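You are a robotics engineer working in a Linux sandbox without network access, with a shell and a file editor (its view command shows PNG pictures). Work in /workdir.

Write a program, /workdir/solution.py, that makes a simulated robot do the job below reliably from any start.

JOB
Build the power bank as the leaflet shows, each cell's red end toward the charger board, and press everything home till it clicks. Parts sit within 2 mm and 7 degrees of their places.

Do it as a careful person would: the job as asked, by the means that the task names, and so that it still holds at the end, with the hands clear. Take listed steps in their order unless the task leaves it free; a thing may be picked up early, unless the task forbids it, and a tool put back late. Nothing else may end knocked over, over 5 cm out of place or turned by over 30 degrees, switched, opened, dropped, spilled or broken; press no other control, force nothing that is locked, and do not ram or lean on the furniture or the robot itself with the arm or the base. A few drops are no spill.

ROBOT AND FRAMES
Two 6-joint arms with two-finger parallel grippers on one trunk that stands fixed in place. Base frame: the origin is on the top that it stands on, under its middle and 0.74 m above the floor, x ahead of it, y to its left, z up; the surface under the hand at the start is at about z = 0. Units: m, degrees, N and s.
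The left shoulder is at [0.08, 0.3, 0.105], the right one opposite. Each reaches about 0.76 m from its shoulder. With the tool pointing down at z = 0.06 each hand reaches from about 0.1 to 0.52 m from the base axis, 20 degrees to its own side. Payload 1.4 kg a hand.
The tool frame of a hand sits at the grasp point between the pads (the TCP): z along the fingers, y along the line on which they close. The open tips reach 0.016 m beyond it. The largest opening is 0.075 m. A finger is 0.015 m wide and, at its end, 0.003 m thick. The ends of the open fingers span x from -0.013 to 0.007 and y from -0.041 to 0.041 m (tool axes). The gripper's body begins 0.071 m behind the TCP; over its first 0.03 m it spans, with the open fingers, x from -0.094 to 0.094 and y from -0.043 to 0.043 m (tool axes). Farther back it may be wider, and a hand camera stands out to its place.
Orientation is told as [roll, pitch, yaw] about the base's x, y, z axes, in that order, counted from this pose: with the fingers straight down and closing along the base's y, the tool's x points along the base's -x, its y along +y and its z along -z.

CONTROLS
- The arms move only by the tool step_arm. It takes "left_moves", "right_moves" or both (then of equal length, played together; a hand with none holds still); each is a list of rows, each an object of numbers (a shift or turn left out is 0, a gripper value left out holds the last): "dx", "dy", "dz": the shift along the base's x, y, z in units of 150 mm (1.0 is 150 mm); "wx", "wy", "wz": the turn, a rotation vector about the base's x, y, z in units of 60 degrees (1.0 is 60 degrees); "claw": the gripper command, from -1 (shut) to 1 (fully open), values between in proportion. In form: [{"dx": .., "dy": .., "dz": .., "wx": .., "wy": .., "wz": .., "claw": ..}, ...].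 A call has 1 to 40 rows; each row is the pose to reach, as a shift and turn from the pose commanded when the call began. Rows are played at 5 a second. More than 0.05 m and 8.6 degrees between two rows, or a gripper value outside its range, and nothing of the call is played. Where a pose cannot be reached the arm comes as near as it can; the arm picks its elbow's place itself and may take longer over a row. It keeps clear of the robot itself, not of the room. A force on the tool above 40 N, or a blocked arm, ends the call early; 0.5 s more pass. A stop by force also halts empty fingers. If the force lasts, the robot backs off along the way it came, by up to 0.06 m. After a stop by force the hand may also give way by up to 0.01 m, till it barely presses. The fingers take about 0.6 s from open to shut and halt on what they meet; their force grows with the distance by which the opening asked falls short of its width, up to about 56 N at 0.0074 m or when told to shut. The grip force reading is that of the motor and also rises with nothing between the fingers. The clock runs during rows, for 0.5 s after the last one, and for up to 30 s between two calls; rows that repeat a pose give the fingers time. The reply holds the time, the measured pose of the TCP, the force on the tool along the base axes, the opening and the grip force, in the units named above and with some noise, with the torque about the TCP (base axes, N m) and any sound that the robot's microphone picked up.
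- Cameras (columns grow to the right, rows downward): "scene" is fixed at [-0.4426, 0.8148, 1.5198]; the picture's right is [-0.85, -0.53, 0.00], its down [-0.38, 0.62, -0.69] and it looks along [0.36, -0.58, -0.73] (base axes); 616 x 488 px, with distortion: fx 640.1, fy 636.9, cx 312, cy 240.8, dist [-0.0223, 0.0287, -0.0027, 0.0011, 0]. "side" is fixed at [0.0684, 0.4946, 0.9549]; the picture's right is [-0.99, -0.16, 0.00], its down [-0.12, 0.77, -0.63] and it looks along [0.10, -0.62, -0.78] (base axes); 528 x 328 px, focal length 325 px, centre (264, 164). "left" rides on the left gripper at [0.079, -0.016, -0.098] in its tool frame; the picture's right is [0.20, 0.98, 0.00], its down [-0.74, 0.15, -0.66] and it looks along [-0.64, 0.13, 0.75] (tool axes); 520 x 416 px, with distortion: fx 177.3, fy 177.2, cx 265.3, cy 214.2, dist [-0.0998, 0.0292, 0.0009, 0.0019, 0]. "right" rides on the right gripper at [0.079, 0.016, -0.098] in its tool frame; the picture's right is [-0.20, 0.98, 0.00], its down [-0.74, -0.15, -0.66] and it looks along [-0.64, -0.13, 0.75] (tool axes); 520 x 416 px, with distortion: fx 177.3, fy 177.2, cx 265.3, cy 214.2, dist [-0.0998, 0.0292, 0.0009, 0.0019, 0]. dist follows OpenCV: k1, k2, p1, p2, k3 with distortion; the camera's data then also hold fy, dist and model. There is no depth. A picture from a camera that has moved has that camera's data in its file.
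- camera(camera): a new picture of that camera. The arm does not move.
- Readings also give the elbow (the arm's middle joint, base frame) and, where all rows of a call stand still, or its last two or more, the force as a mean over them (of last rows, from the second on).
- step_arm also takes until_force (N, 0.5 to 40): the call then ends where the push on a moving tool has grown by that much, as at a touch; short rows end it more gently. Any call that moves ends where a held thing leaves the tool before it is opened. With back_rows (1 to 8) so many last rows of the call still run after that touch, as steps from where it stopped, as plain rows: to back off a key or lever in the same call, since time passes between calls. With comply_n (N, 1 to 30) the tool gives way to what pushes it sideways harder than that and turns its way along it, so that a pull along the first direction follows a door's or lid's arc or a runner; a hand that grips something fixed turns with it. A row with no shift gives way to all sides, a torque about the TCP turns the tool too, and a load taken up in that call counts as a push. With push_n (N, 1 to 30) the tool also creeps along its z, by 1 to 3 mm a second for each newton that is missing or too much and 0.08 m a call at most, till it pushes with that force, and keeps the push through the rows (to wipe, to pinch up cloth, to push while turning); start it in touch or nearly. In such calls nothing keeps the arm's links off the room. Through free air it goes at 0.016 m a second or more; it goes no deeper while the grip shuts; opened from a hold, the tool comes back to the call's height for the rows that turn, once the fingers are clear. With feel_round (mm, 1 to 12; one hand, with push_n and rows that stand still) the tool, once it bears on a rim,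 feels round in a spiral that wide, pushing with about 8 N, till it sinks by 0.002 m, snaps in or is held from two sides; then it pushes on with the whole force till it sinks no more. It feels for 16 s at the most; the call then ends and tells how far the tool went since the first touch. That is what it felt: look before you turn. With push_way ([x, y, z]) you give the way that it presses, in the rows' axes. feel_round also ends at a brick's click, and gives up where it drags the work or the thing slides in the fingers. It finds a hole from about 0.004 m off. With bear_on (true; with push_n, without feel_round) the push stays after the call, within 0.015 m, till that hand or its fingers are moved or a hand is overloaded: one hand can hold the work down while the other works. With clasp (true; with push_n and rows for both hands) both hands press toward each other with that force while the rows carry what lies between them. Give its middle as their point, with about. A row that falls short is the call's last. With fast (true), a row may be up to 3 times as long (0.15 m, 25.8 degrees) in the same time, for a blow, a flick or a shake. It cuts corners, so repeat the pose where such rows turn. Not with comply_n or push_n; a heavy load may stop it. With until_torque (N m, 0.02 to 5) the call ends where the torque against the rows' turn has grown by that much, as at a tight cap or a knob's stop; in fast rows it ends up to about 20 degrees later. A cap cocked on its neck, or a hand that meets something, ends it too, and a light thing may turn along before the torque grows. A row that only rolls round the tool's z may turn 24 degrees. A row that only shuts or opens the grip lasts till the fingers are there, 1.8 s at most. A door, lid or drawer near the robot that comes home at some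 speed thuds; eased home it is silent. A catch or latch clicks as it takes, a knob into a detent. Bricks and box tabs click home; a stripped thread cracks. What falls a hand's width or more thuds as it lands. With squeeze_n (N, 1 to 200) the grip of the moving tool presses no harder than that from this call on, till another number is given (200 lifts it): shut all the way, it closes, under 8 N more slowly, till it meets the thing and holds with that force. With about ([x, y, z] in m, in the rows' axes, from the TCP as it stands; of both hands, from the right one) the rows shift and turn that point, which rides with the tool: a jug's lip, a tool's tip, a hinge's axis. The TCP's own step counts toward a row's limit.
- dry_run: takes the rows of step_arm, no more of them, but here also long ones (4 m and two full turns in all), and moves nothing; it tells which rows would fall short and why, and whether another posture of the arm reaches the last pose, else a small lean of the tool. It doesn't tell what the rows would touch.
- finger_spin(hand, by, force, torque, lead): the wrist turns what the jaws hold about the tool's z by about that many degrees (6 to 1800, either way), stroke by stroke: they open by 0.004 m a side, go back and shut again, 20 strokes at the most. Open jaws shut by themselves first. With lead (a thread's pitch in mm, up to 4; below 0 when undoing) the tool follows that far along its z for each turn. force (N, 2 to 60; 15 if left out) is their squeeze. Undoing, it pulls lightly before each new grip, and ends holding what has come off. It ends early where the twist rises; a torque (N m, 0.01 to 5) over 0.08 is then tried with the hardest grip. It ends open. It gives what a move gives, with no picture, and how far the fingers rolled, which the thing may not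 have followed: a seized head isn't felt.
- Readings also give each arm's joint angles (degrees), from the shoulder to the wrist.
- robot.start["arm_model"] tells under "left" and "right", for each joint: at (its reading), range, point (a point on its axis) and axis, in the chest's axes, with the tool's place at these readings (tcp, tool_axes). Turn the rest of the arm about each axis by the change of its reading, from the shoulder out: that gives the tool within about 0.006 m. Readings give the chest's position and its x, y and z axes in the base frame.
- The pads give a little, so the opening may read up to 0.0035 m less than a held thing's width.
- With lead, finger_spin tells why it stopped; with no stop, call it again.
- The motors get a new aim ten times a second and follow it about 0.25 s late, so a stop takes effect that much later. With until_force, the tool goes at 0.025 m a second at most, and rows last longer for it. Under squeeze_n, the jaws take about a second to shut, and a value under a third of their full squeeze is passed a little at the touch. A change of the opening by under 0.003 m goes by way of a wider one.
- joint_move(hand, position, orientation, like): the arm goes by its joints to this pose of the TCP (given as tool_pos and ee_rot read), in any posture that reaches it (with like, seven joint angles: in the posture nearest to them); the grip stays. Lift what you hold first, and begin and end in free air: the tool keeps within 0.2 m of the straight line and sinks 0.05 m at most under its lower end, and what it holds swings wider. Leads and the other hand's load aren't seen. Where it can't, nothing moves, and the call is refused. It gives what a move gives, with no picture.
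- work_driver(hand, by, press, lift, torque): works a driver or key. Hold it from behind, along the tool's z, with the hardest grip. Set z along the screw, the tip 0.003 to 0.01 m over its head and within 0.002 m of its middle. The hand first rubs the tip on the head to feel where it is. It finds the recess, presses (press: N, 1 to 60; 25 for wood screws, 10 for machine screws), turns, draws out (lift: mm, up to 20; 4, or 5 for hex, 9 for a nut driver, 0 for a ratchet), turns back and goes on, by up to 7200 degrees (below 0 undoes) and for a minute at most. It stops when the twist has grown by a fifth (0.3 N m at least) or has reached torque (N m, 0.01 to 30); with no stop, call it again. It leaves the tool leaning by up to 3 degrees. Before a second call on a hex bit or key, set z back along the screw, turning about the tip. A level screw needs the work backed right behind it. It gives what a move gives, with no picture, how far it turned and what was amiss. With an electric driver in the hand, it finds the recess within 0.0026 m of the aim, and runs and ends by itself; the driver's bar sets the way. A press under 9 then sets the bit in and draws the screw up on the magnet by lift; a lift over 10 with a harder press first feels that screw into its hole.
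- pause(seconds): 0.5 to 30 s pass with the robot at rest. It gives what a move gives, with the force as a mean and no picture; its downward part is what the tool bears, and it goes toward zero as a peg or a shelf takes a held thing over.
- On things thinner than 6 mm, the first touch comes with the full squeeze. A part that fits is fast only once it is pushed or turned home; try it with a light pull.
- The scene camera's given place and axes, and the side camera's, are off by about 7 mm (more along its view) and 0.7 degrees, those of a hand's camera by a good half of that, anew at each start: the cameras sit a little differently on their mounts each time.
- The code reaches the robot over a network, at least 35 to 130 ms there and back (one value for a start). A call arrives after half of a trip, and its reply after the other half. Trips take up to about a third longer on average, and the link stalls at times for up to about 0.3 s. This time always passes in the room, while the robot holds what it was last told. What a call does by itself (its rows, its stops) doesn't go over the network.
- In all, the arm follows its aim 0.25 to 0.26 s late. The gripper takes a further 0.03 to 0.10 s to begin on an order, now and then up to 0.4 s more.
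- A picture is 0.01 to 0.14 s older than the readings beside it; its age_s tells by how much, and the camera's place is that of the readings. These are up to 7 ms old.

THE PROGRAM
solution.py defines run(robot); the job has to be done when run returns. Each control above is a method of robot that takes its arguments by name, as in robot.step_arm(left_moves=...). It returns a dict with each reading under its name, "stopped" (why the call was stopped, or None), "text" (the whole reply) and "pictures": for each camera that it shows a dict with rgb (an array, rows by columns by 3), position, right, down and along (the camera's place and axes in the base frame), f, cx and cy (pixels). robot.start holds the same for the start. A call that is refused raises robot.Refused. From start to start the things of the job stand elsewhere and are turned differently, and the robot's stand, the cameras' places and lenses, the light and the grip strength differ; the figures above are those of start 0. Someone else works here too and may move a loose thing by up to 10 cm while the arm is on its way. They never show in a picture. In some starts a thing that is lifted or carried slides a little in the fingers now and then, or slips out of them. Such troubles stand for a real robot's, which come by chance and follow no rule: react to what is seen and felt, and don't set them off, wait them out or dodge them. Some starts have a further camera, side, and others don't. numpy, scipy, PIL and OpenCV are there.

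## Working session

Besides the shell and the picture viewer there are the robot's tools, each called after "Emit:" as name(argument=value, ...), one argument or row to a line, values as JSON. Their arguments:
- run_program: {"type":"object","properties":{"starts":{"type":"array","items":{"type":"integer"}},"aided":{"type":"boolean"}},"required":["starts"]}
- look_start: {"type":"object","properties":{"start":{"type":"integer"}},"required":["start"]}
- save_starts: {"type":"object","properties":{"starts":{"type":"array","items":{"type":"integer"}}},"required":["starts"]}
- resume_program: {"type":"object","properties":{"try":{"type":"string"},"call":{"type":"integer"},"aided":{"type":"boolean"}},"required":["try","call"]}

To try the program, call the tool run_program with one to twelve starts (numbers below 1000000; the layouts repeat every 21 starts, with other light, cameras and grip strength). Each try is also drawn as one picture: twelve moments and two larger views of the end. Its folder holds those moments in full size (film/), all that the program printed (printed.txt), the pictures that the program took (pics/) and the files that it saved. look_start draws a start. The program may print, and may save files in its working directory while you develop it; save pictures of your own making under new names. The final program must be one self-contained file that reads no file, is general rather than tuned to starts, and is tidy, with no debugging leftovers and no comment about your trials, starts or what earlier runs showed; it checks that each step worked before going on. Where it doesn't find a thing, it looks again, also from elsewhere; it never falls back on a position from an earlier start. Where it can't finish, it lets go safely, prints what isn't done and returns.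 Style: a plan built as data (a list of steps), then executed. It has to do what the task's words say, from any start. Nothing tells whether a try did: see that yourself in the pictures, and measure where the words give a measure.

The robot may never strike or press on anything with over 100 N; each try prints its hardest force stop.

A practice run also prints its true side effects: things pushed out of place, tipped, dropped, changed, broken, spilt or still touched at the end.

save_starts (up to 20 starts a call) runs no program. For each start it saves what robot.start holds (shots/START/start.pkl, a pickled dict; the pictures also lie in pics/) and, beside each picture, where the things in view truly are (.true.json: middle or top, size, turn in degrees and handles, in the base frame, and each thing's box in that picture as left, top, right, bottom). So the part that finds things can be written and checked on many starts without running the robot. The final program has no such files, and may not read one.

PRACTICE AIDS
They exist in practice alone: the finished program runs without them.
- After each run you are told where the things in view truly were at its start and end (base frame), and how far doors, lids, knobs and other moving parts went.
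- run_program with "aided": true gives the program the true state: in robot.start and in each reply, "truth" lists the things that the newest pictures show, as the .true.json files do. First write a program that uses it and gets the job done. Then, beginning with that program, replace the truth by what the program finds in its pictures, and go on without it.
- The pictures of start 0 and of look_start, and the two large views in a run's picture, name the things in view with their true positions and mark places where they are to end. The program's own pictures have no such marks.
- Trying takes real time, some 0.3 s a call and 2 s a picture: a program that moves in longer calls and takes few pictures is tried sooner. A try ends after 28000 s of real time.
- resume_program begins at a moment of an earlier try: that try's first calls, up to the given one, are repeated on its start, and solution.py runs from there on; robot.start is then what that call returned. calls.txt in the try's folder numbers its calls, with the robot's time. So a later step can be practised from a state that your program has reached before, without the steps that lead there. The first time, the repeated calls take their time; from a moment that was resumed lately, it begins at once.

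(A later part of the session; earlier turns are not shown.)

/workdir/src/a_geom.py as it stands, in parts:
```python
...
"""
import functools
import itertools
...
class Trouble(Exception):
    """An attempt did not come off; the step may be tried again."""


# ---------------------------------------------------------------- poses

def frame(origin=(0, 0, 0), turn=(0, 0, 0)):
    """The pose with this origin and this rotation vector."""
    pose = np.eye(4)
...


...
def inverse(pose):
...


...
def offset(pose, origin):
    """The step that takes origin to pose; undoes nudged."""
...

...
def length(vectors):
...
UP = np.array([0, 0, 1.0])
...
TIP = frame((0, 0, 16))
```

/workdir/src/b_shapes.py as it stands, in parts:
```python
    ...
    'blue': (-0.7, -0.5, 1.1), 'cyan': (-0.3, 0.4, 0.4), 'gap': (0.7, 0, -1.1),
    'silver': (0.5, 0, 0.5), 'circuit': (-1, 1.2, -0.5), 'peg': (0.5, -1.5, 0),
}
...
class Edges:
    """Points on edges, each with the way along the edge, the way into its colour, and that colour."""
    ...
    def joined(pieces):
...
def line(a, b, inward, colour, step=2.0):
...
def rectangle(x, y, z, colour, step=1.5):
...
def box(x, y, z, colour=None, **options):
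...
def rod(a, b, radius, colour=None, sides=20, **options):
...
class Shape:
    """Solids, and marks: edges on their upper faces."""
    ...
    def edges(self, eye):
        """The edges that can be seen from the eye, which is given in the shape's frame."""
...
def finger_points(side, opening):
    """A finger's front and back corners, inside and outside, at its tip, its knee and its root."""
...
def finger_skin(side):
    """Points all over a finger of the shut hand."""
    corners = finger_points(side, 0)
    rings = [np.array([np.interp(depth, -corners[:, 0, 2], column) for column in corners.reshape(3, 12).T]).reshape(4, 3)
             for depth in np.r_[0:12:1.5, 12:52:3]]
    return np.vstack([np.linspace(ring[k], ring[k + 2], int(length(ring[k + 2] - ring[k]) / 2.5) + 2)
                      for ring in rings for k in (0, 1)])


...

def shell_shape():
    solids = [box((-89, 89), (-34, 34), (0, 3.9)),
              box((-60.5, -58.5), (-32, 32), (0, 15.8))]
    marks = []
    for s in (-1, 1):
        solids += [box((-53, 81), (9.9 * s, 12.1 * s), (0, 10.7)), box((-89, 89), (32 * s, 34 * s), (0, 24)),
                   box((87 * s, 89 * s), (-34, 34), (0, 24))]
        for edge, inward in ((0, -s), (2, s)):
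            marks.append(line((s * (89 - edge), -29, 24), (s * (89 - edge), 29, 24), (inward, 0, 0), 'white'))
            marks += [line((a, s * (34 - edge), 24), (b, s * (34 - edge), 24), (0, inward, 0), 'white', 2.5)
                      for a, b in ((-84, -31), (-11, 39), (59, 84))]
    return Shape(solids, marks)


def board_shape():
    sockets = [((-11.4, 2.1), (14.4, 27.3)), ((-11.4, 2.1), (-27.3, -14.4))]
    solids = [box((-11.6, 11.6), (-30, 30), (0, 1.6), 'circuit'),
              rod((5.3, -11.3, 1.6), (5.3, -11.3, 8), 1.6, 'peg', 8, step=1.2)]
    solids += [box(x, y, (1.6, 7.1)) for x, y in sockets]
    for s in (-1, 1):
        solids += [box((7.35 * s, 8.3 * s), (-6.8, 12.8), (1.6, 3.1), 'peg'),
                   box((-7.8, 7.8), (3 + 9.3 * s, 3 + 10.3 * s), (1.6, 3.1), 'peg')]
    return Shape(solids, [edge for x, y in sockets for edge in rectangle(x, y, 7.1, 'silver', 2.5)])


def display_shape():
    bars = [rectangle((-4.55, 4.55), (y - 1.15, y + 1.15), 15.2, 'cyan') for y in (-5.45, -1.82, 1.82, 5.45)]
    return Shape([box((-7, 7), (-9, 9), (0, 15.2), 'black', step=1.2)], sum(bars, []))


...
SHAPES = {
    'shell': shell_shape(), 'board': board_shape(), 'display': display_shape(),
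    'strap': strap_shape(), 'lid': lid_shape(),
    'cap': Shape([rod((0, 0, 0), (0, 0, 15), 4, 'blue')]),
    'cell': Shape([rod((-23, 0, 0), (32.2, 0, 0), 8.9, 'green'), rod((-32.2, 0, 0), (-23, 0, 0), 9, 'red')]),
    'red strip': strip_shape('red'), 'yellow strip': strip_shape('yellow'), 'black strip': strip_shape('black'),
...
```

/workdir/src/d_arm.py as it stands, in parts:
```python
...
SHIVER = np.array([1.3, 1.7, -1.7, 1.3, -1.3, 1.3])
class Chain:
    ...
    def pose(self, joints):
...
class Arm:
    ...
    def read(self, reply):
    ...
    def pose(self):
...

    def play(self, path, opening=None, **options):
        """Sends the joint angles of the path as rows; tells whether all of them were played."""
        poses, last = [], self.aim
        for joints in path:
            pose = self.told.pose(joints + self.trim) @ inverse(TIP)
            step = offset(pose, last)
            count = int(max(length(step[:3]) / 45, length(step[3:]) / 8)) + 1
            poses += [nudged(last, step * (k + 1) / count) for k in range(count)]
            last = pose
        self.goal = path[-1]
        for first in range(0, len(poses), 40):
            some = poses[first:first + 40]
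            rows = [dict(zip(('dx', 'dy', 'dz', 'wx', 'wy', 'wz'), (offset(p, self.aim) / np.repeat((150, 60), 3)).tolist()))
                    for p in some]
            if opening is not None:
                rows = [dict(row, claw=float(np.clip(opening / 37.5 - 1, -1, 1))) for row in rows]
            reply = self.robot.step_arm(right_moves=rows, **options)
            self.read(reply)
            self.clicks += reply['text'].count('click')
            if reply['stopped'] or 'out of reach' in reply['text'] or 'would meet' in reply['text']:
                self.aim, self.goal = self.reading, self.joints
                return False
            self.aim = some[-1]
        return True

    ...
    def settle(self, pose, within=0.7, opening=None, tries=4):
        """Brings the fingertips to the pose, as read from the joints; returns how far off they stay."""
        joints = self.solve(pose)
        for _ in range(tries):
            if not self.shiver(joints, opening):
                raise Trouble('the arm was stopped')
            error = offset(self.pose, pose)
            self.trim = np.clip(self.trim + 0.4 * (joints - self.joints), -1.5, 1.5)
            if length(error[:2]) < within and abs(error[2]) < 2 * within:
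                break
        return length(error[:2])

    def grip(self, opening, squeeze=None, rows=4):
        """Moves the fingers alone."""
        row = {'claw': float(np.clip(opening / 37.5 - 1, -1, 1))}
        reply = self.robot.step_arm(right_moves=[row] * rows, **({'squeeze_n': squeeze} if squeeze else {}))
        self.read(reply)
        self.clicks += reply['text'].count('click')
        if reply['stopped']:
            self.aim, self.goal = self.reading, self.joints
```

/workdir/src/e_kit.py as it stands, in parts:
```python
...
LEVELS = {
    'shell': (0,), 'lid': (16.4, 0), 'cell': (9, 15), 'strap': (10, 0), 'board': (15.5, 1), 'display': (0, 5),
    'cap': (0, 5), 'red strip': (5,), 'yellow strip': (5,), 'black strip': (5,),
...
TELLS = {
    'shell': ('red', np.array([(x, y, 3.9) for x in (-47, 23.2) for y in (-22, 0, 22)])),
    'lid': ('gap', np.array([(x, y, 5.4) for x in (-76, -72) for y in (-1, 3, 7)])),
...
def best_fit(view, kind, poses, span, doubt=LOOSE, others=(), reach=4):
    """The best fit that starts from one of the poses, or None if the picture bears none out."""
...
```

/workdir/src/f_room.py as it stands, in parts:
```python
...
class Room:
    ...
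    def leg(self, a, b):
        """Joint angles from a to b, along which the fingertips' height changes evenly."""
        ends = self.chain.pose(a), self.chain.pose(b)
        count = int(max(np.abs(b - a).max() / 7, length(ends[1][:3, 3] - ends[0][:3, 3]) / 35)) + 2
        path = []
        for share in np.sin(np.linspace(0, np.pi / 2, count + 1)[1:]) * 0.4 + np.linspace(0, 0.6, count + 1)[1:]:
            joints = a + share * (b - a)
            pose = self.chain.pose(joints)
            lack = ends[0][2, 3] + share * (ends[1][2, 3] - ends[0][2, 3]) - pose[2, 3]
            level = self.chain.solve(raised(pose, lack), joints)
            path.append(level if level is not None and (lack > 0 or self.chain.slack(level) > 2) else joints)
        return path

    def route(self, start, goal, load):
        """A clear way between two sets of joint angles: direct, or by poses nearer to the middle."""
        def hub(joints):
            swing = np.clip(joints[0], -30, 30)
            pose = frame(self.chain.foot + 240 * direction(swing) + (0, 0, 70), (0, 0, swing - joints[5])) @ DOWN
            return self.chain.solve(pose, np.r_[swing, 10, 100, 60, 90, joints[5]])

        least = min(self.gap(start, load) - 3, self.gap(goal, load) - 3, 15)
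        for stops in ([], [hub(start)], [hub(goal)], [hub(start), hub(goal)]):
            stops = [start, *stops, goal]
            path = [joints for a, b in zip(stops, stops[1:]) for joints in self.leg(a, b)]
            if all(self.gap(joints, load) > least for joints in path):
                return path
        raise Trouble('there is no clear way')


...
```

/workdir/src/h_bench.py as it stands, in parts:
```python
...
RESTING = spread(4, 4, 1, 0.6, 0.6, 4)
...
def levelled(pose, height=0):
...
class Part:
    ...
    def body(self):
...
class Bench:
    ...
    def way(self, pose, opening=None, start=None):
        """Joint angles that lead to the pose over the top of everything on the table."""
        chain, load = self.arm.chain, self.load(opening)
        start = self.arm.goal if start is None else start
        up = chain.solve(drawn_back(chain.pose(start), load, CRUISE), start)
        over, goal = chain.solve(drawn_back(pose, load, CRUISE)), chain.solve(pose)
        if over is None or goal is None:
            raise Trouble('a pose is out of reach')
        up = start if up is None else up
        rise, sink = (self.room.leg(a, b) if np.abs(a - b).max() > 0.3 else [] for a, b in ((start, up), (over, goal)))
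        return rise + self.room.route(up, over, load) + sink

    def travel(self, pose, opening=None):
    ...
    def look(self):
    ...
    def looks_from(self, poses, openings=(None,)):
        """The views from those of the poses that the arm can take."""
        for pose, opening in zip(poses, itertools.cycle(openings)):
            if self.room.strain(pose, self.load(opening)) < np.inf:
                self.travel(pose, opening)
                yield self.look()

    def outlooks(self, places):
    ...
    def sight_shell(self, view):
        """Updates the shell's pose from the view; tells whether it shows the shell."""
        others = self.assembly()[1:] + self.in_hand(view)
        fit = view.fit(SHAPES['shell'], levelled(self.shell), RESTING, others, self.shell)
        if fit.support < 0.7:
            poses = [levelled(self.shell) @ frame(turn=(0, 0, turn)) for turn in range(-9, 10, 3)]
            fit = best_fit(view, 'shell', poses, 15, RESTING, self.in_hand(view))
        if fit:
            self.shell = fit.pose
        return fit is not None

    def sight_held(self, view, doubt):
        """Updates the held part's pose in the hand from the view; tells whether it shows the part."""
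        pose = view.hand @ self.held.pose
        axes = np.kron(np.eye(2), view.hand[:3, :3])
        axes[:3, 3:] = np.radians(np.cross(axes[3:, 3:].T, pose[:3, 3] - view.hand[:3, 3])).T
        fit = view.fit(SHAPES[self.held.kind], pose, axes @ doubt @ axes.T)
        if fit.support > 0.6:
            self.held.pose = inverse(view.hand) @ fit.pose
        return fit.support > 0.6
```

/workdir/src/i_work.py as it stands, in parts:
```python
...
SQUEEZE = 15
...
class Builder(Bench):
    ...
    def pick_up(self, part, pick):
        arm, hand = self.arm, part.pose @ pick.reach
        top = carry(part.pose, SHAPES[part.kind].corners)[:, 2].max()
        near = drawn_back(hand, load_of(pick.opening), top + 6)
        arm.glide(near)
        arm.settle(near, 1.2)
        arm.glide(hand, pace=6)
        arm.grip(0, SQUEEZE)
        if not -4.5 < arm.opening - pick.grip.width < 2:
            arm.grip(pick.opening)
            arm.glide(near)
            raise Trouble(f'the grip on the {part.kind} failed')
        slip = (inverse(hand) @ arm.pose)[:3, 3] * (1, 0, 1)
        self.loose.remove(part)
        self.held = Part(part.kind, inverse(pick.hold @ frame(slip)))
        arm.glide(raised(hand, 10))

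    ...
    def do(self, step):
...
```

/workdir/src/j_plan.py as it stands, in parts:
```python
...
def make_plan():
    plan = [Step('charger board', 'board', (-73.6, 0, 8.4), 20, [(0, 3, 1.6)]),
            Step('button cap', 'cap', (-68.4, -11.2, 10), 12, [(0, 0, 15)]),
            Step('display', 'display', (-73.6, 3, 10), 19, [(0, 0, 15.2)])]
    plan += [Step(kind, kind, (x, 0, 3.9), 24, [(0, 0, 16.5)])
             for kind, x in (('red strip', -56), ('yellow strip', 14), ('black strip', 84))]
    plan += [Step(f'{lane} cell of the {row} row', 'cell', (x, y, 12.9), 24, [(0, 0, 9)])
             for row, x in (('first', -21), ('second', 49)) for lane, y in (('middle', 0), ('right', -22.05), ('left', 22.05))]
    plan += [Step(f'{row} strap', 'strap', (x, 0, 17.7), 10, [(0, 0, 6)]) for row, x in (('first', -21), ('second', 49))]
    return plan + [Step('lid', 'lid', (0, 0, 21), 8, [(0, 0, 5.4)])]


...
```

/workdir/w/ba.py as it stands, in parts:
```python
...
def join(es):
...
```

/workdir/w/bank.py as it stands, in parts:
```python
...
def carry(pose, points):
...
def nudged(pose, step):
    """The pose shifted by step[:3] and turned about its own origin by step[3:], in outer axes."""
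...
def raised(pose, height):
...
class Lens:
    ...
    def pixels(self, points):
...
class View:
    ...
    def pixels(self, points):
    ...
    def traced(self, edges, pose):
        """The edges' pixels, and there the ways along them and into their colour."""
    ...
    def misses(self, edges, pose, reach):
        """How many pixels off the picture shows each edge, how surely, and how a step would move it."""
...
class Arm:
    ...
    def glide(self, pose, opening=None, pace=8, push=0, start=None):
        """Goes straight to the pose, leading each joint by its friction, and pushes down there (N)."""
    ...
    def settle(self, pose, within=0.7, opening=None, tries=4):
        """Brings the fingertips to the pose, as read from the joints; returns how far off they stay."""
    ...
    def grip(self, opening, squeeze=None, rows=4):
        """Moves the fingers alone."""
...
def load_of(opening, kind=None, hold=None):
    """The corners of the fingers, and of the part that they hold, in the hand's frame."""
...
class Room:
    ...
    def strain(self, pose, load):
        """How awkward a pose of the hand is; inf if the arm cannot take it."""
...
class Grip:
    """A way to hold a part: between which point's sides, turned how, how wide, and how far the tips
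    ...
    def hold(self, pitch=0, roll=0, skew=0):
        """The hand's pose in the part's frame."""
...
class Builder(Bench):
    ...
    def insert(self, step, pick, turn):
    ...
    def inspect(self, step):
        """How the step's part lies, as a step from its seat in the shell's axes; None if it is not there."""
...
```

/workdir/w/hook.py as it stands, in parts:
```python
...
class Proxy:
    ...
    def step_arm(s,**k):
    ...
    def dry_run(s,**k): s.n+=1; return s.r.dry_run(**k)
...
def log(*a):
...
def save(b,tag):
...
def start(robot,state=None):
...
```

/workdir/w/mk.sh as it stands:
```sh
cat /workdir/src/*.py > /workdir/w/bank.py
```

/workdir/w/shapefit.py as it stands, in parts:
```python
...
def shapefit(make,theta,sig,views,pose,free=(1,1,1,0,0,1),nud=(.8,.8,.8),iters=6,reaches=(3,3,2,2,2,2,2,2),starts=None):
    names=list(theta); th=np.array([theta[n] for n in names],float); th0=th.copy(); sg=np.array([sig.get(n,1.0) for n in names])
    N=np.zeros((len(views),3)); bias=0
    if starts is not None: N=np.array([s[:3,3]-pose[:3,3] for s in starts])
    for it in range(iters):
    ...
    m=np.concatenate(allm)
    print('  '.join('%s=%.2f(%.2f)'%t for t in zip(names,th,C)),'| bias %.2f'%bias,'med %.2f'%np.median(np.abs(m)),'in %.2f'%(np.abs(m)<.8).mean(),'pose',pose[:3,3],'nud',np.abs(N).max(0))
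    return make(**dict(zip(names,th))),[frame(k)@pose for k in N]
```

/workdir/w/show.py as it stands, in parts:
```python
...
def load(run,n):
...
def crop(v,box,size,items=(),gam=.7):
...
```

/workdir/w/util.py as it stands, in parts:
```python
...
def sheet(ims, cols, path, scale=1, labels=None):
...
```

View /workdir/w/a.png

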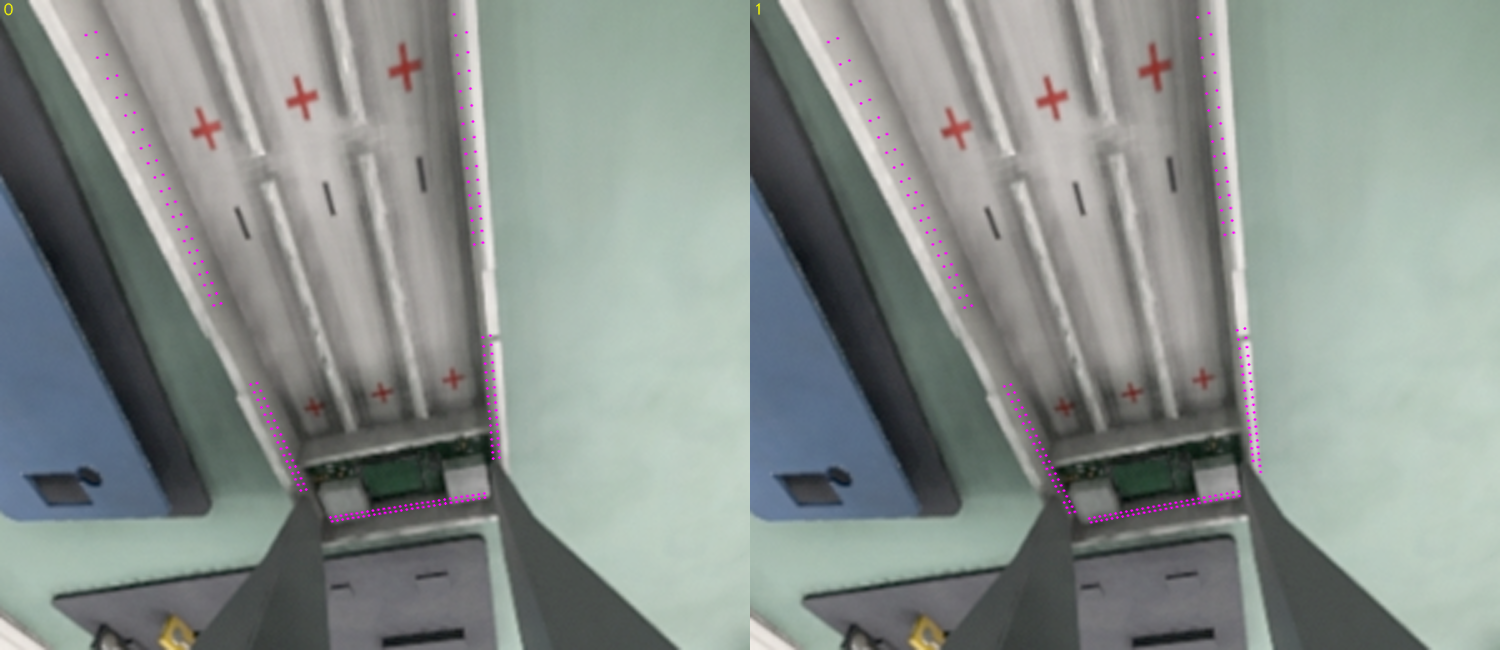

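```bash
cd /workdir && python - <<'E'
def sub(f,a,b):
    s=open(f).read(); assert a in s,(f,a); open(f,'w').write(s.replace(a,b))
sub('src/b_shapes.py','''    """Points all over a finger of the shut hand."""
    corners = finger_points(side, 0)
''','''    """Points all over a finger of the shut hand, a little longer and thicker than it looks."""
    corners = finger_points(side, 0)
    corners[:, 1::2, 1] += 0.7 * side
''')
sub('src/b_shapes.py','''                      for ring in rings for k in (0, 1)])
''','''                      for ring in rings for k in (0, 1)]) + (0, 0, 1)
''')
sub('src/b_shapes.py','''                      for a, b in ((-84, -31), (-11, 39), (59, 84))]
''','''                      for a, b in ((-84, -31), (-11, 39), (59, 84))]
        marks.append(line((s - 59.5, -28, 15.8), (s - 59.5, 28, 15.8), (-s, 0, 0), 'white', 3.5))
        for middle, arm in itertools.product(PLUS_SIGNS, map(direction, range(0, 360, 90))):
            side = s * np.cross(UP, arm)
            marks.append(line(middle + 1.5 * arm + 0.6 * side, middle + 2.5 * arm + 0.6 * side, -side, 'plus'))
''')
sub('src/b_shapes.py','''def shell_shape():''','''PLUS_SIGNS = np.array([(x, y, 3.9) for x in (-47, 23.2) for y in (-22.05, 0, 22.05)])


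def shell_shape():''')
sub('src/b_shapes.py',"'peg': (0.5, -1.5, 0),","'peg': (0.5, -1.5, 0), 'plus': (1, -1, 0),")
sub('src/e_kit.py',"np.array([(x, y, 3.9) for x in (-47, 23.2) for y in (-22, 0, 22)])","PLUS_SIGNS")
sub('src/d_arm.py','''            rows = [dict(zip(('dx', 'dy', 'dz', 'wx', 'wy', 'wz'), (offset(p, self.aim) / np.repeat((150, 60), 3)).tolist()))
                    for p in some]
            if opening is not None:
                rows = [dict(row, claw=float(np.clip(opening / 37.5 - 1, -1, 1))) for row in rows]
            reply = self.robot.step_arm(right_moves=rows, **options)
''','''            reply = self.robot.step_arm(right_moves=self.rows(some, opening), **options)
''')
sub('src/d_arm.py','''    def play(self, path''','''    def rows(self, poses, opening=None):
        claw = {} if opening is None else {'claw': float(np.clip(opening / 37.5 - 1, -1, 1))}
        steps = [offset(pose, self.aim) / np.repeat((150, 60), 3) for pose in poses]
        return [dict(zip(('dx', 'dy', 'dz', 'wx', 'wy', 'wz'), step.tolist()), **claw) for step in steps]

    def allows(self, path, opening=None):
        """Whether the robot itself finds the path, and a shiver at its end, in reach and clear of its body."""
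        path = path[::-(len(path) // 36 + 1)][::-1] + [path[-1] + SHIVER, path[-1] - SHIVER]
        rows = self.rows([self.told.pose(joints) @ inverse(TIP) for joints in path], opening)
        return 'fall short' not in self.robot.dry_run(right_moves=rows)['text']

    def play(self, path''')
sub('src/d_arm.py','''        row = {'claw': float(np.clip(opening / 37.5 - 1, -1, 1))}
        reply = self.robot.step_arm(right_moves=[row] * rows, ''','''        reply = self.robot.step_arm(right_moves=self.rows([self.aim] * rows, opening), ''')
sub('src/d_arm.py','''            self.trim = np.clip(self.trim + 0.4 * (joints - self.joints), -1.5, 1.5)
''','''            if length(error[:3]) < 4:
                self.trim = np.clip(self.trim + 0.3 * (joints - self.joints), -0.8, 0.8)
''')
sub('src/f_room.py','''    def route(self, start, goal, load):
        """A clear way between''','''    def routes(self, start, goal, load):
        """The clear ways between''')
sub('src/f_room.py','''                return path
        raise Trouble('there is no clear way')
''','''                yield path
''')
sub('src/h_bench.py','''        return rise + self.room.route(up, over, load) + sink
''','''        for route in self.room.routes(up, over, load):
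            if self.arm.allows(rise + route + sink, opening):
                return rise + route + sink
        raise Unreachable('there is no clear way')
''')
sub('src/h_bench.py',"            raise Trouble('a pose is out of reach')","            raise Unreachable('a pose is out of reach')")
sub('src/h_bench.py','''                self.travel(pose, opening)
                yield self.look()
''','''                with contextlib.suppress(Unreachable):
                    self.travel(pose, opening)
                    yield self.look()
''')
sub('src/a_geom.py','import functools','import contextlib\nimport functools')
sub('src/a_geom.py','''tried again."""
''','''tried again."""


class Unreachable(Trouble):
    """The arm cannot get to a pose; it has not moved."""
''')
s=open('src/h_bench.py').read(); a=s.index("        fit = view.fit(SHAPES['shell'], levelled"); b=s.index("    def sight_held")
s=s[:a]+'''        level = levelled(self.shell, self.shell[2, 3])
        fit = view.fit(SHAPES['shell'], level, RESTING, others, self.shell)
        for turns, span in (((-3, 0, 3), 8), (range(-12, 13, 3), 25)):
            if fit is None or fit.support < 0.92:
                found = best_fit(view, 'shell', [level @ frame(turn=(0, 0, turn)) for turn in turns], span, RESTING, others)
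                fit = max(filter(None, (fit, found)), key=merit)
        if fit.support > 0.8:
            self.shell = fit.pose
        return fit.support > 0.8

'''+s[b:]
s=s.replace("if fit is None or fit.support < 0.92","if fit.support < 0.92")
open('src/h_bench.py','w').write(s)
E
sh w/mk.sh; cat > w/t15.py <<'E'
from show import *
S=SHAPES['shell']
for run,ns in ((15,(54,58,62,66,75,84,93,116,129)),(17,(53,56,72,84,90,94,103))):
  for n in ns:
    v=load(run,n); old=[f for k,f in v.fits if k=='shell'][-1]; P=old.pose
    oth=[(SHAPES[k],f.pose) for k,f in v.fits[:1] if k!='shell']
    f=v.fit(S,levelled(P),RESTING,oth,P); g=best_fit(v,'shell',[levelled(P)@frame(turn=(0,0,t)) for t in range(-12,13,3)],25,RESTING,oth)
    t=[t for t in v.truth if 'shell' in t['name']][0]
    print(run,n,'old',P[:3,3],'%.2f'%old.support,'new',f.pose[:3,3],'%.2f %.2f'%(f.support,f.seen),'search',g and (g.pose[:3,3],round(g.support,2)),t['centre'],np.sqrt(np.diag(f.doubt))[:3])
E
python w/t15.py
```

```text
15 54 old [ 283.86 -310.15    0.55] 0.99 new [ 283.98 -310.82    0.38] 0.97 0.54 search (array([ 283.98, -310.81,    0.39]), np.float64(0.97)) [0.282, -0.311, 0.012] [0.11 0.08 0.2 ]
15 58 old [ 284.15 -310.19    0.45] 0.81 new [ 284.22 -310.21   -0.12] 0.87 0.54 search (array([ 284.22, -310.21,   -0.12]), np.float64(0.88)) [0.282, -0.311, 0.012] [0.1  0.08 0.19]
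15 62 old [ 284.08 -310.23    0.27] 0.93 new [ 284.21 -310.27   -0.12] 0.93 0.54 search (array([ 284.21, -310.25,   -0.12]), np.float64(0.93)) [0.282, -0.311, 0.012] [0.1  0.08 0.19]
15 66 old [ 283.18 -310.6     0.15] 0.94 new [ 283.21 -310.72    0.13] 0.95 0.70 search (array([ 283.21, -310.72,    0.13]), np.float64(0.96)) [0.282, -0.311, 0.012] [0.09 0.09 0.19]
15 75 old [ 281.36 -310.9     0.43] 0.99 new [ 281.36 -310.9     0.41] 0.93 0.94 search (array([ 281.35, -310.9 ,    0.42]), np.float64(0.94)) [0.28, -0.312, 0.012] [0.25 0.15 0.34]
15 84 old [ 282.19 -309.76   -0.04] 1.00 new [ 282.19 -309.76   -0.05] 0.94 0.86 search (array([ 282.19, -309.76,   -0.05]), np.float64(0.94)) [0.28, -0.312, 0.012] [0.3  0.13 0.38]
15 93 old [ 281.26 -310.06    0.25] 0.99 new [ 281.3  -310.07    0.17] 0.92 0.87 search (array([ 281.29, -310.07,    0.17]), np.float64(0.92)) [0.279, -0.311, 0.012] [0.33 0.13 0.38]
15 116 old [ 280.54 -309.39    0.27] 1.00 new [ 280.59 -309.4     0.19] 0.93 0.90 search (array([ 280.59, -309.4 ,    0.19]), np.float64(0.93)) [0.279, -0.311, 0.012] [0.26 0.14 0.35]
15 129 old [ 280.4  -308.52    0.01] 1.00 new [ 280.43 -308.52   -0.08] 0.93 0.92 search (array([ 280.43, -308.52,   -0.08]), np.float64(0.93)) [0.279, -0.31, 0.012] [0.27 0.14 0.35]
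17 53 old [ 283.96 -310.18    0.39] 1.00 new [ 284.1  -310.51    0.04] 0.97 0.56 search (array([ 284.09, -310.53,    0.06]), np.float64(0.98)) [0.282, -0.311, 0.012] [0.11 0.08 0.2 ]
17 56 old [ 283.86 -310.23    0.26] 0.89 new [ 283.94 -309.86    0.07] 0.88 0.54 search (array([ 283.94, -309.86,    0.08]), np.float64(0.89)) [0.282, -0.311, 0.012] [0.1  0.08 0.19]
17 72 old [ 280.21 -301.93    0.24] 0.53 new [ 280.28 -301.91    0.12] 0.44 0.88 search (array([ 281.55, -322.18,   -0.23]), np.float64(0.94)) [0.279, -0.323, 0.012] [0.42 0.32 0.54]
17 84 old [ 280.17 -318.28    1.57] 0.80 new [ 281.42 -322.34   -0.02] 0.92 0.94 search (array([ 281.42, -322.34,   -0.01]), np.float64(0.92)) [0.279, -0.323, 0.012] [0.29 0.17 0.39]
17 90 old [ 280.18 -318.47    1.4 ] 0.79 new [ 281.33 -322.19   -0.02] 0.94 0.84 search (array([ 281.36, -322.2 ,   -0.06]), np.float64(0.95)) [0.279, -0.323, 0.012] [0.27 0.13 0.34]
17 94 old [ 281.06 -321.4     0.13] 1.00 new [ 281.01 -321.4     0.18] 0.90 0.87 search (array([ 281.02, -321.4 ,    0.18]), np.float64(0.9)) [0.279, -0.323, 0.012] [0.28 0.13 0.36]
17 103 old [ 279.95 -319.01    0.17] 1.00 new [ 279.9  -319.03    0.24] 0.92 0.93 search (array([ 279.88, -319.03,    0.27]), np.float64(0.93)) [0.278, -0.321, 0.012] [0.24 0.09 0.3 ]
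```

```bash
cd /workdir && sed -i 's/if fit.support < 0.92:/if fit.support < 0.88:/' src/h_bench.py && sh w/mk.sh
```

```text
(no output)
```

Emit:
resume_program(
  try="015_start14",
  call=75,
  aided=true,
)

```text
start 14: the program ran to its end; ended at 161 s after 41 calls; force stops 0; side effects: none; picture: runs/019_start14/film.png
truly, at the start (base frame, m): white bank shell middle [0.282, -0.311, 0.012], turned -86.0 degrees; red contact strip middle [0.368, -0.119, 0.014], turned 4.0 degrees; yellow contact strip middle [0.414, -0.115, 0.014], turned 4.0 degrees; black contact strip middle [0.46, -0.112, 0.014], turned 4.0 degrees; charger board middle [0.281, -0.1, 0.018], turned -86.0 degrees; level display middle [0.15, -0.347, 0.008], turned 166.0 degrees; blue button cap middle [0.276, -0.464, 0.013], turned -12.0 degrees; round green cell middle [0.491, -0.592, 0.009], turned -89.0 degrees; round green cell middle [0.117, -0.528, 0.009], turned 92.0 degrees; round green cell middle [0.297, -0.603, 0.009], turned -175.0 degrees; round green cell middle [0.189, -0.42, 0.009], turned 39.0 degrees; round green cell middle [0.149, -0.431, 0.009], turned -118.0 degrees; round green cell middle [0.457, -0.471, 0.014], turned 103.0 degrees; orange cell strap middle [0.199, -0.667, 0.013], turned -76.0 degrees; orange cell strap middle [0.296, -0.642, 0.013], turned -76.0 degrees; blue bank lid middle [0.388, -0.321, 0.019], turned -97.0 degrees
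truly, at the end (base frame, m): white bank shell middle [0.279, -0.312, 0.012], turned -84.0 degrees; red contact strip middle [0.368, -0.119, 0.014], turned 4.0 degrees; yellow contact strip middle [0.414, -0.115, 0.014], turned 4.0 degrees; black contact strip middle [0.46, -0.112, 0.014], turned 4.0 degrees; charger board middle [0.272, -0.239, 0.013], turned -85.0 degrees; level display middle [0.15, -0.347, 0.008], turned 166.0 degrees; blue button cap middle [0.276, -0.464, 0.013], turned -12.0 degrees; round green cell middle [0.491, -0.592, 0.009], turned -89.0 degrees; round green cell middle [0.117, -0.528, 0.009], turned 92.0 degrees; round green cell middle [0.297, -0.603, 0.009], turned -175.0 degrees; round green cell middle [0.189, -0.42, 0.009], turned 39.0 degrees; round green cell middle [0.149, -0.431, 0.009], turned -118.0 degrees; round green cell middle [0.457, -0.471, 0.014], turned 103.0 degrees; orange cell strap middle [0.296, -0.642, 0.013], turned -76.0 degrees; blue bank lid middle [0.388, -0.321, 0.019], turned -97.0 degrees; teal back cover middle [0.42, 0.24, 0.018], turned -90.0 degrees
calls 116 sim 161 real 25 cpu 1
```

```bash
cd /workdir && cat runs/019*/log.txt | cut -c1-200
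```

```text
[78 115s] 78
[85 119s] 85
[88 122s] 88
[91 128s] 91
[94 132s] 94
[97 135s] 97
[101 140s] 101
[104 144s] 104
[108 153s] settle P(263.0,-244.2,33.8 h-174.1 t0.1) 0.50  -> 0.44 err [-0.37 -0.24 -0.22 -0.11  0.02 -0.16] F [ 0.1  0.3 -0.3] trim [ 0.    0.   -0.19  0.02  0.03 -0.  ]
[110 155s] glide P(263.0,-244.2,13.8 h-174.1 t0.1) pace=4 -> True err [ 0.06 -0.24  3.31 -0.1  -0.07 -0.26] F [ 0.7 -0.3  5.4]
[111 157s] grip 0 15  -> None 2.7
[113 158s]    !! stopped in row 5 (right hand): the held thing left the tool; the commanded pose is now the measured one ['stopped in row 5 (right hand): the held thing left the tool; the commanded po
[113 158s] glide P(263.0,-244.2,21.8 h-174.1 t0.1) pace=2 -> False err [ 0.75 -0.54 -0.68 -0.08 -0.17 -0.26] F [-0.8  0.1 -0.1]
[114 158s] [('white bank shell', [0.279, -0.312, 0.012], 0), ('charger board', [0.272, -0.239, 0.013], 0)]
[115 161s] glide P(263.0,-244.2,33.8 h-174.1 t0.1) pace=2 -> True err [-0.72  0.28 -0.94 -0.04  0.23  0.14] F [ 1.1 -0.5 -0.8]
[116 161s] [('white bank shell', [0.279, -0.312, 0.012], 0), ('charger board', [0.272, -0.239, 0.013], 0)]
```

```bash
cd /workdir && cat > solution.py <<'E'
import sys; sys.path.insert(0,'/workdir/w')
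from hook import *
@guarded
def run(robot):
    b=start(robot,'015_start14/state_1.pkl'); a=b.arm
    c=b.shell@frame((-73.6,0,8.4))
    hs=[c@Grip((5.3,-7,4.8),y,3,0).hold() for y in (90,270)]
    hand=min(hs,key=lambda h:b.room.strain(h,load_of(9)))
    b.travel(raised(hand,20),6); a.settle(raised(hand,20),.4); b.look()
    a.glide(hand,pace=4); a.grip(0,15); b.look()
    for h in (6,16):
        a.glide(raised(hand,h),pace=2); v=b.look(); log([(t['name'],t['centre'],t['tilt']) for t in v.truth if 'shell' in t['name'] or 'charger' in t['name']],a.opening)
E
```

```text
(no output)
```

Emit:
resume_program(
  try="015_start14",
  call=75,
  aided=true,
)

```text
start 14: the program ran to its end; ended at 125 s after 11 calls; force stops 0; side effects: none; picture: runs/020_start14/film.png
truly, at the start (base frame, m): white bank shell middle [0.282, -0.311, 0.012], turned -86.0 degrees; red contact strip middle [0.368, -0.119, 0.014], turned 4.0 degrees; yellow contact strip middle [0.414, -0.115, 0.014], turned 4.0 degrees; black contact strip middle [0.46, -0.112, 0.014], turned 4.0 degrees; charger board middle [0.281, -0.1, 0.018], turned -86.0 degrees; level display middle [0.15, -0.347, 0.008], turned 166.0 degrees; blue button cap middle [0.276, -0.464, 0.013], turned -12.0 degrees; round green cell middle [0.491, -0.592, 0.009], turned -89.0 degrees; round green cell middle [0.117, -0.528, 0.009], turned 92.0 degrees; round green cell middle [0.297, -0.603, 0.009], turned -175.0 degrees; round green cell middle [0.189, -0.42, 0.009], turned 39.0 degrees; round green cell middle [0.149, -0.431, 0.009], turned -118.0 degrees; round green cell middle [0.457, -0.471, 0.014], turned 103.0 degrees; orange cell strap middle [0.199, -0.667, 0.013], turned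 -76.0 degrees; orange cell strap middle [0.296, -0.642, 0.013], turned -76.0 degrees; blue bank lid middle [0.388, -0.321, 0.019], turned -97.0 degrees
truly, at the end (base frame, m): white bank shell middle [0.279, -0.312, 0.012], turned -85.0 degrees; red contact strip middle [0.368, -0.119, 0.014], turned 4.0 degrees; yellow contact strip middle [0.414, -0.115, 0.014], turned 4.0 degrees; black contact strip middle [0.46, -0.112, 0.014], turned 4.0 degrees; charger board middle [0.273, -0.239, 0.013], turned -85.0 degrees; level display middle [0.15, -0.347, 0.008], turned 166.0 degrees; blue button cap middle [0.276, -0.464, 0.013], turned -12.0 degrees; round green cell middle [0.491, -0.592, 0.009], turned -89.0 degrees; round green cell middle [0.117, -0.528, 0.009], turned 92.0 degrees; round green cell middle [0.297, -0.603, 0.009], turned -175.0 degrees; round green cell middle [0.189, -0.42, 0.009], turned 39.0 degrees; round green cell middle [0.149, -0.431, 0.009], turned -118.0 degrees; round green cell middle [0.457, -0.471, 0.014], turned 103.0 degrees; orange cell strap middle [0.296, -0.642, 0.013], turned -76.0 degrees; blue bank lid middle [0.388, -0.321, 0.019], turned -97.0 degrees; teal back cover middle [0.42, 0.24, 0.018], turned -90.0 degrees
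calls 86 sim 124 real 7 cpu 0
```

```bash
cd /workdir && cat runs/020*/log.txt | cut -c1-200
```

```text
[78 118s] settle P(267.3,-243.7,33.7 h-174.1 t0.1) 0.40  -> 0.14 err [ 0.14  0.03  0.33 -0.02  0.04 -0.06] F [-0.1  0.1 -0.3] trim [-0.01 -0.03 -0.09 -0.03  0.09  0.03]
[80 120s] glide P(267.3,-243.7,13.7 h-174.1 t0.1) pace=4 -> True err [-0.25 -0.06  3.84 -0.02  0.04 -0.06] F [0.6 0.2 4.1]
[81 121s] grip 0 15  -> None 3.0
[83 123s] glide P(267.3,-243.7,19.7 h-174.1 t0.1) pace=2 -> True err [-0.29 -0.25 -0.37  0.07  0.15 -0.06] F [ 0.3 -0.4 -2. ]
[84 123s] [('white bank shell', [0.279, -0.311, 0.013], 0), ('charger board', [0.273, -0.238, 0.014], 0)] 3.0
[85 124s]    !! stopped in row 6 (right hand): the held thing left the tool; the commanded pose is now the measured one ['stopped in row 6 (right hand): the held thing left the tool; the commanded pos
[85 124s] glide P(267.3,-243.7,29.7 h-174.1 t0.1) pace=2 -> False err [ 0.28  0.78 -3.15  0.18  0.07  0.04] F [ 1.3 -0.4  1. ]
[86 124s] [('white bank shell', [0.279, -0.312, 0.012], 0), ('charger board', [0.273, -0.239, 0.013], 0)] 0.1
```

```bash
cd /workdir && cat > w/jfit.py <<'E'
"""Joint fit: shell + seated parts; per-view 6-dof pose. make(**th) -> list of (Shape, pose in shell frame)."""
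from show import *
from scipy.spatial import cKDTree
import inspect
def alledges(v,items,P):
    out=[]
    for S,L in items:
        oth=[(s,P@l) for s,l in items if s is not S]
        e,_=v.edges(S,P@L,oth)
        if len(e): out.append(Edges(carry(L,e.points),e.along@L[:3,:3].T,e.inward@L[:3,:3].T,e.colours))
    return Edges.joined(out)
def jfit(make,sig,views,Ps,reaches=(3,3,2,2,2,2),sb=.15):
    theta={k:p.default for k,p in inspect.signature(make).parameters.items()}
    names=list(theta); th=np.array([theta[n] for n in names],float); th0=th.copy(); sg=np.array([sig.get(n,1.0) for n in names]); Ps=list(Ps); bias=0; n=len(th)
    for reach in reaches:
        S=make(**dict(zip(names,th))); rows=[];rhs=[]; M=n+6*len(views)+1; allm=[]
        Sp=[make(**dict(zip(names,th+.05*np.eye(n)[k]))) for k in range(n)]
        for i,v in enumerate(views):
            P=Ps[i]; e=alledges(v,S,P); miss,sure,sl=v.misses(e,P,reach); px,al,ac=v.traced(e,P); J=np.zeros((len(e),M))
            for k in range(n):
                e2=alledges(v,Sp[k],P); p2,_,a2=v.traced(e2,P)
                d,ix=cKDTree(np.c_[e2.points,a2*3,e2.colours*9]).query(np.c_[e.points,ac*3,e.colours*9]); m=((p2[ix]-px)*ac).sum(1)
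                J[:,k]=np.where((np.abs(m)<.3)&(d<1.3),m/.05,0)
            J[:,n+6*i:n+6*i+6]=sl; J[:,-1]=1
            w=np.sqrt(sure/(1+((miss-bias)/(.3*reach))**2)**2)/.3*.5
            rows.append(J*w[:,None]); rhs.append(miss*w); allm.append((miss-bias)[sure>.3])
        pr=np.r_[1/sg,np.tile([.2,.2,.2,1,1,.5],len(views)),1/sb]; cur=np.r_[th-th0,np.zeros(6*len(views)),0]
        A=np.vstack(rows+[np.diag(pr)]); x=np.linalg.lstsq(A,np.r_[np.concatenate(rhs),-pr*cur],rcond=None)[0]; C=np.sqrt(np.diag(np.linalg.inv(A.T@A)))
        th=th+x[:n]; Ps=[nudged(P,x[n+6*i:n+6*i+6]) for i,P in enumerate(Ps)]; bias=x[-1]
    m=np.concatenate(allm)
    print('  '.join('%s=%.2f(%.2f)'%t for t in zip(names,th,C)),'| bias %.2f'%bias,'med %.2f'%np.median(np.abs(m)),'in %.2f'%(np.abs(m)<.8).mean())
    return make(**dict(zip(names,th))),Ps
def shellpose(v,P0,others=()):
    f=best_fit(v,'shell',[levelled(P0)@frame(turn=(0,0,t)) for t in range(-6,7,3)],12,RESTING,[(s,P0@l) for s,l in others]); return f and f.pose
def zoom(v,items,P,centre,half=40,size=500):
    c=v.pixels(carry(P,[centre]))[0].round().astype(int); box=(max(c[0]-half,0),max(c[1]-half,0),max(c[0]-half,0)+2*half,max(c[1]-half,0)+2*half)
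    o=crop(v,box,size); sc=size/(2*half)
    if items:
      for p in v.traced(alledges(v,items,P),P)[0]: cv2.circle(o,(int(((p[0]-box[0]+.5)*sc-.5)*16),int(((p[1]-box[1]+.5)*sc-.5)*16)),12,(255,0,255),-1,cv2.LINE_AA,4)
    return o
E
cat > w/t16.py <<'E'
from jfit import *
V=[load(19,n) for n in (78,85,88,91,94,97,101,104)]
P0=frame((281.4,-310.9,0),(0,0,-84.1)); Ps=[shellpose(v,P0) for v in V]
def make(pz=15.8,pxx=-59.5,p1=-47,p2=23.2,ply=22.05,fl=3.9,bx=-73.6,by=0,bz=8.4,hx=11.6,hy=30,ux0=-11.4,ux1=2.1,uy0=14.4,uy1=27.3,uz=7.1,fx=7.83,fy=9.8,fc=3,fz=3.1,px=5.3,py=-11.3,pgz=8):
    sh=SHAPES['shell']; marks=[m for m in sh.marks if m.points[0,2]>23]
    for s in (-1,1):
        marks.append(line((s+pxx,-28,pz),(s+pxx,28,pz),(-s,0,0),'white',3.5))
        for middle,arm in itertools.product(np.array([(x,y,fl) for x in (p1,p2) for y in (-ply,0,ply)]),map(direction,range(0,360,90))):
            side=s*np.cross(UP,arm); marks.append(line(middle+1.5*arm+.6*side,middle+2.5*arm+.6*side,-side,'plus'))
    solids=[s for s in sh.solids if s.corners[:,2].max()>10 and abs(s.corners[:,2].max()-15.8)>.1]+[box((pxx-1,pxx+1),(-32,32),(0,pz))]
    sockets=[((ux0,ux1),(uy0,uy1)),((ux0,ux1),(-uy1,-uy0))]; fw=.48
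    so=[box((-hx,hx),(-hy,hy),(0,1.6),'circuit'),rod((px,py,1.6),(px,py,pgz),1.6,'peg',8,step=1)]+[box(x,y,(1.6,uz)) for x,y in sockets]
    so+=[box((s*(fx-fw),s*(fx+fw)),(fc-fy,fc+fy),(1.6,fz),'peg') for s in(-1,1)]+[box((-fx,fx),(fc+s*(fy-fw),fc+s*(fy+fw)),(1.6,fz),'peg') for s in (-1,1)]
    return [(Shape(solids,marks),np.eye(4)),(Shape(so,[e for x,y in sockets for e in rectangle(x,y,uz,'silver')]),frame((bx,by,bz)))]
S,Ps=jfit(make,{'hx':.2,'hy':.2,'pgz':2},V,Ps)
sheet([zoom(v,S,P,(-72,0,12),45) for v,P in zip(V,Ps)][1:7],3,'w/a.png')
E
time python w/t16.py
```

```text
pz=15.62(0.09)  pxx=-59.52(0.08)  p1=-47.07(0.20)  p2=23.44(0.22)  ply=22.13(0.10)  fl=3.90(0.19)  bx=-73.72(0.07)  by=-0.05(0.07)  bz=8.42(0.10)  hx=11.07(0.09)  hy=29.87(0.13)  ux0=-11.00(0.13)  ux1=2.07(0.10)  uy0=14.63(0.08)  uy1=27.32(0.09)  uz=7.37(0.11)  fx=8.09(0.07)  fy=9.95(0.07)  fc=3.16(0.09)  fz=3.12(0.13)  px=5.59(0.13)  py=-11.38(0.12)  pgz=7.63(0.25) | bias -0.39 med 0.24 in 0.93
real	0m7.526s
user	0m8.251s
sys	0m0.088s
```

View /workdir/w/a.png

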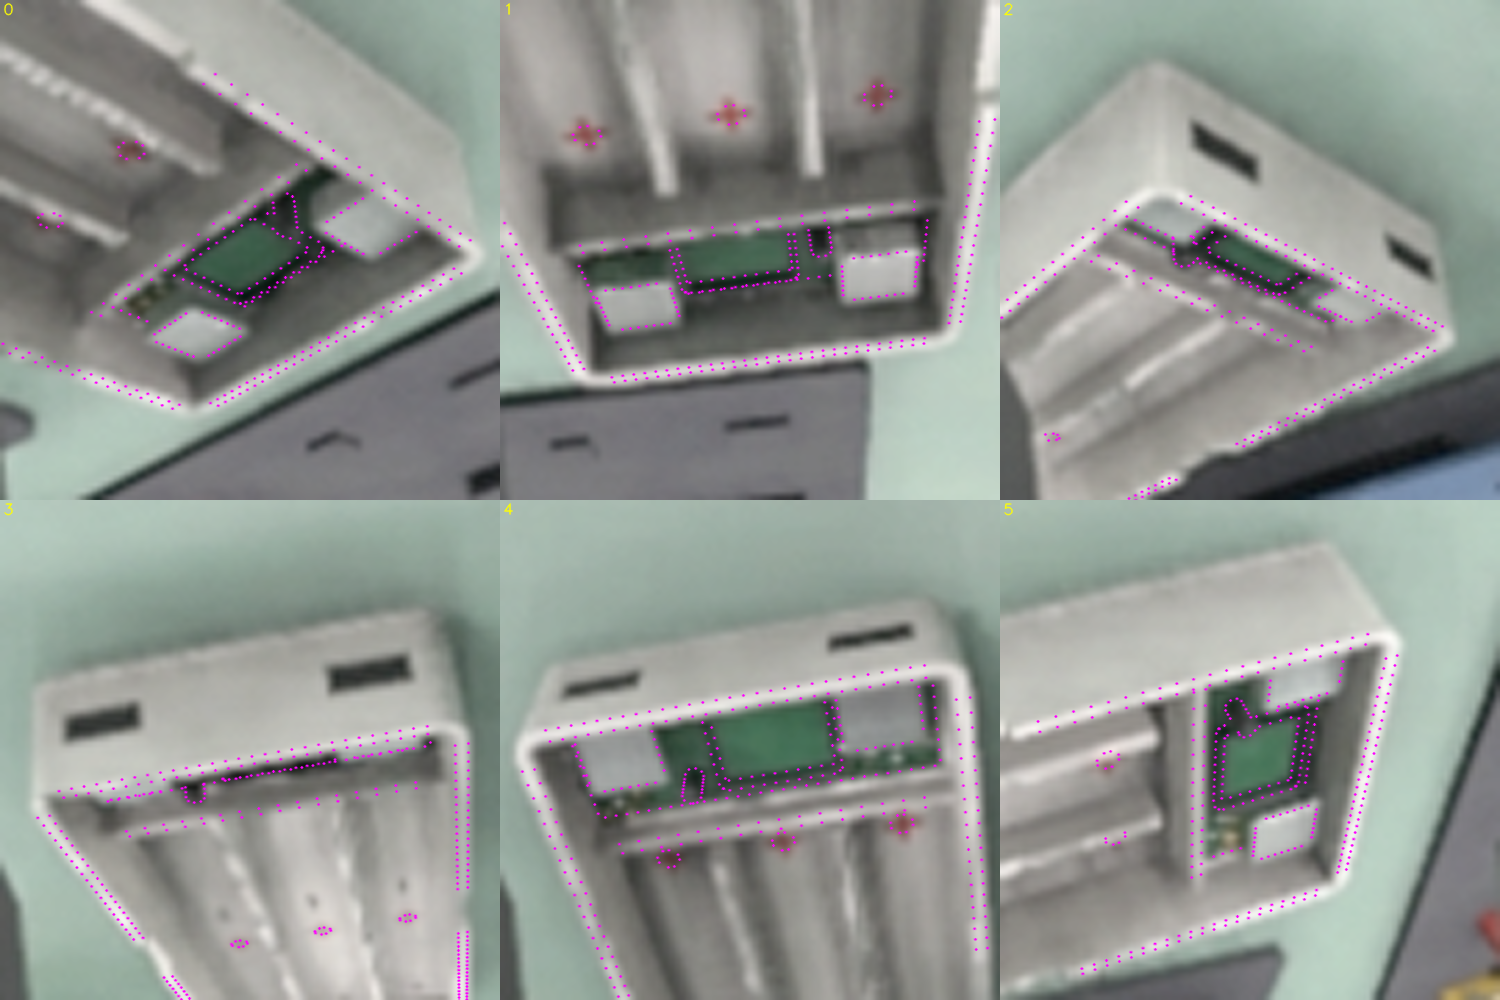

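```bash
cd /workdir && cat > w/ed.py <<'E'
def sub(f,a,b):
    f='/workdir/src/'+f; s=open(f).read(); assert s.count(a)==1,(f,a,s.count(a)); open(f,'w').write(s.replace(a,b))
def between(f,a,b,new):
    f='/workdir/src/'+f; s=open(f).read(); i=s.index(a); j=s.index(b,i) if b else len(s); open(f,'w').write(s[:i]+new+s[j:])
E
python - <<'E'
import sys; sys.path.insert(0,'w')
from ed import *
between('b_shapes.py','def board_shape','def display_shape','''def board_shape():
    sockets = [((-11.2, 2.1), (14.55, 27.4)), ((-11.2, 2.1), (-27.4, -14.55))]
    solids = [box((-11.6, 11.6), (-30.1, 30.1), (0, 1.6), 'circuit'),
              rod((5.5, -11.4, 1.6), (5.5, -11.4, 8), 1.6, 'peg', 8, step=1.2)]
    solids += [box(x, y, (1.6, 7.4)) for x, y in sockets]
    for s in (-1, 1):
        solids += [box((7.55 * s, 8.5 * s), (-6.8, 13), (1.6, 3.1), 'peg'),
                   box((-8, 8), (3.1 + 9.45 * s, 3.1 + 10.4 * s), (1.6, 3.1), 'peg')]
    return Shape(solids, [edge for x, y in sockets for edge in rectangle(x, y, 7.4, 'silver', 2.5)])


''')
sub('e_kit.py',"'board': (15.5, 1)","'board': (13, 0)")
sub('i_work.py',"        arm.grip(0, SQUEEZE)\n","""        if pick.grip.width < 6:
            arm.grip(pick.grip.width + 1.3, SQUEEZE)
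        arm.grip(0.8, SQUEEZE)
""")
sub('j_plan.py',"(-73.6, 0, 8.4)","(-73.7, 0, 8.4)")
sub('h_bench.py',"""        if fit.support > 0.6:
            self.held.pose = inverse(view.hand) @ fit.pose
        return fit.support > 0.6""","""        if fit.support > 0.45:
            self.held.pose = inverse(view.hand) @ fit.pose
        return fit.support > 0.45""")
E
sh w/mk.sh; cat > solution.py <<'E'
import sys; sys.path.insert(0,'/workdir/w')
from hook import *
@guarded
def run(robot):
    b=start(robot,'013_start14/state_0.pkl')
    b.loose=[p for p in b.loose if p.worth>.2]
    for k,step in enumerate(make_plan()):
        if k in (0,3,4,5,6): b.do(step); save(b,str(k+1))
E
cat > w/lg.sh <<'E'
#!/bin/sh
# lg.sh RUN [from-call] [to-call] : condensed log
awk -v a=${2:-0} -v b=${3:-99999} '{n=substr($1,2)+0; if ($1 !~ /^\[/ || (n>=a && n<=b)) print}' /workdir/runs/$(printf %03d $1)_*/log.txt | grep -v -E 'settle.*-> 0\.[0-6]|let_go|find |choose|insert |pick_up|align |sight_shell.*True|-> True err \[ *-?[01]\.[0-9]* +-?[01]\.[0-9]* +-?[01]\..*F \[ ?-?[0-3]\.[0-9]* +-?[0-3]\.[0-9]* +-?[0-2]\.[0-9]* ?\]' | sed -E 's/ +/ /g; s/(err \[ ?[^ ]+ [^ ]+ [^ ]+)[^]]*/\1/; s/ trim.*//' | cut -c1-${W:-190}
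E
```

```text
(no output)
```

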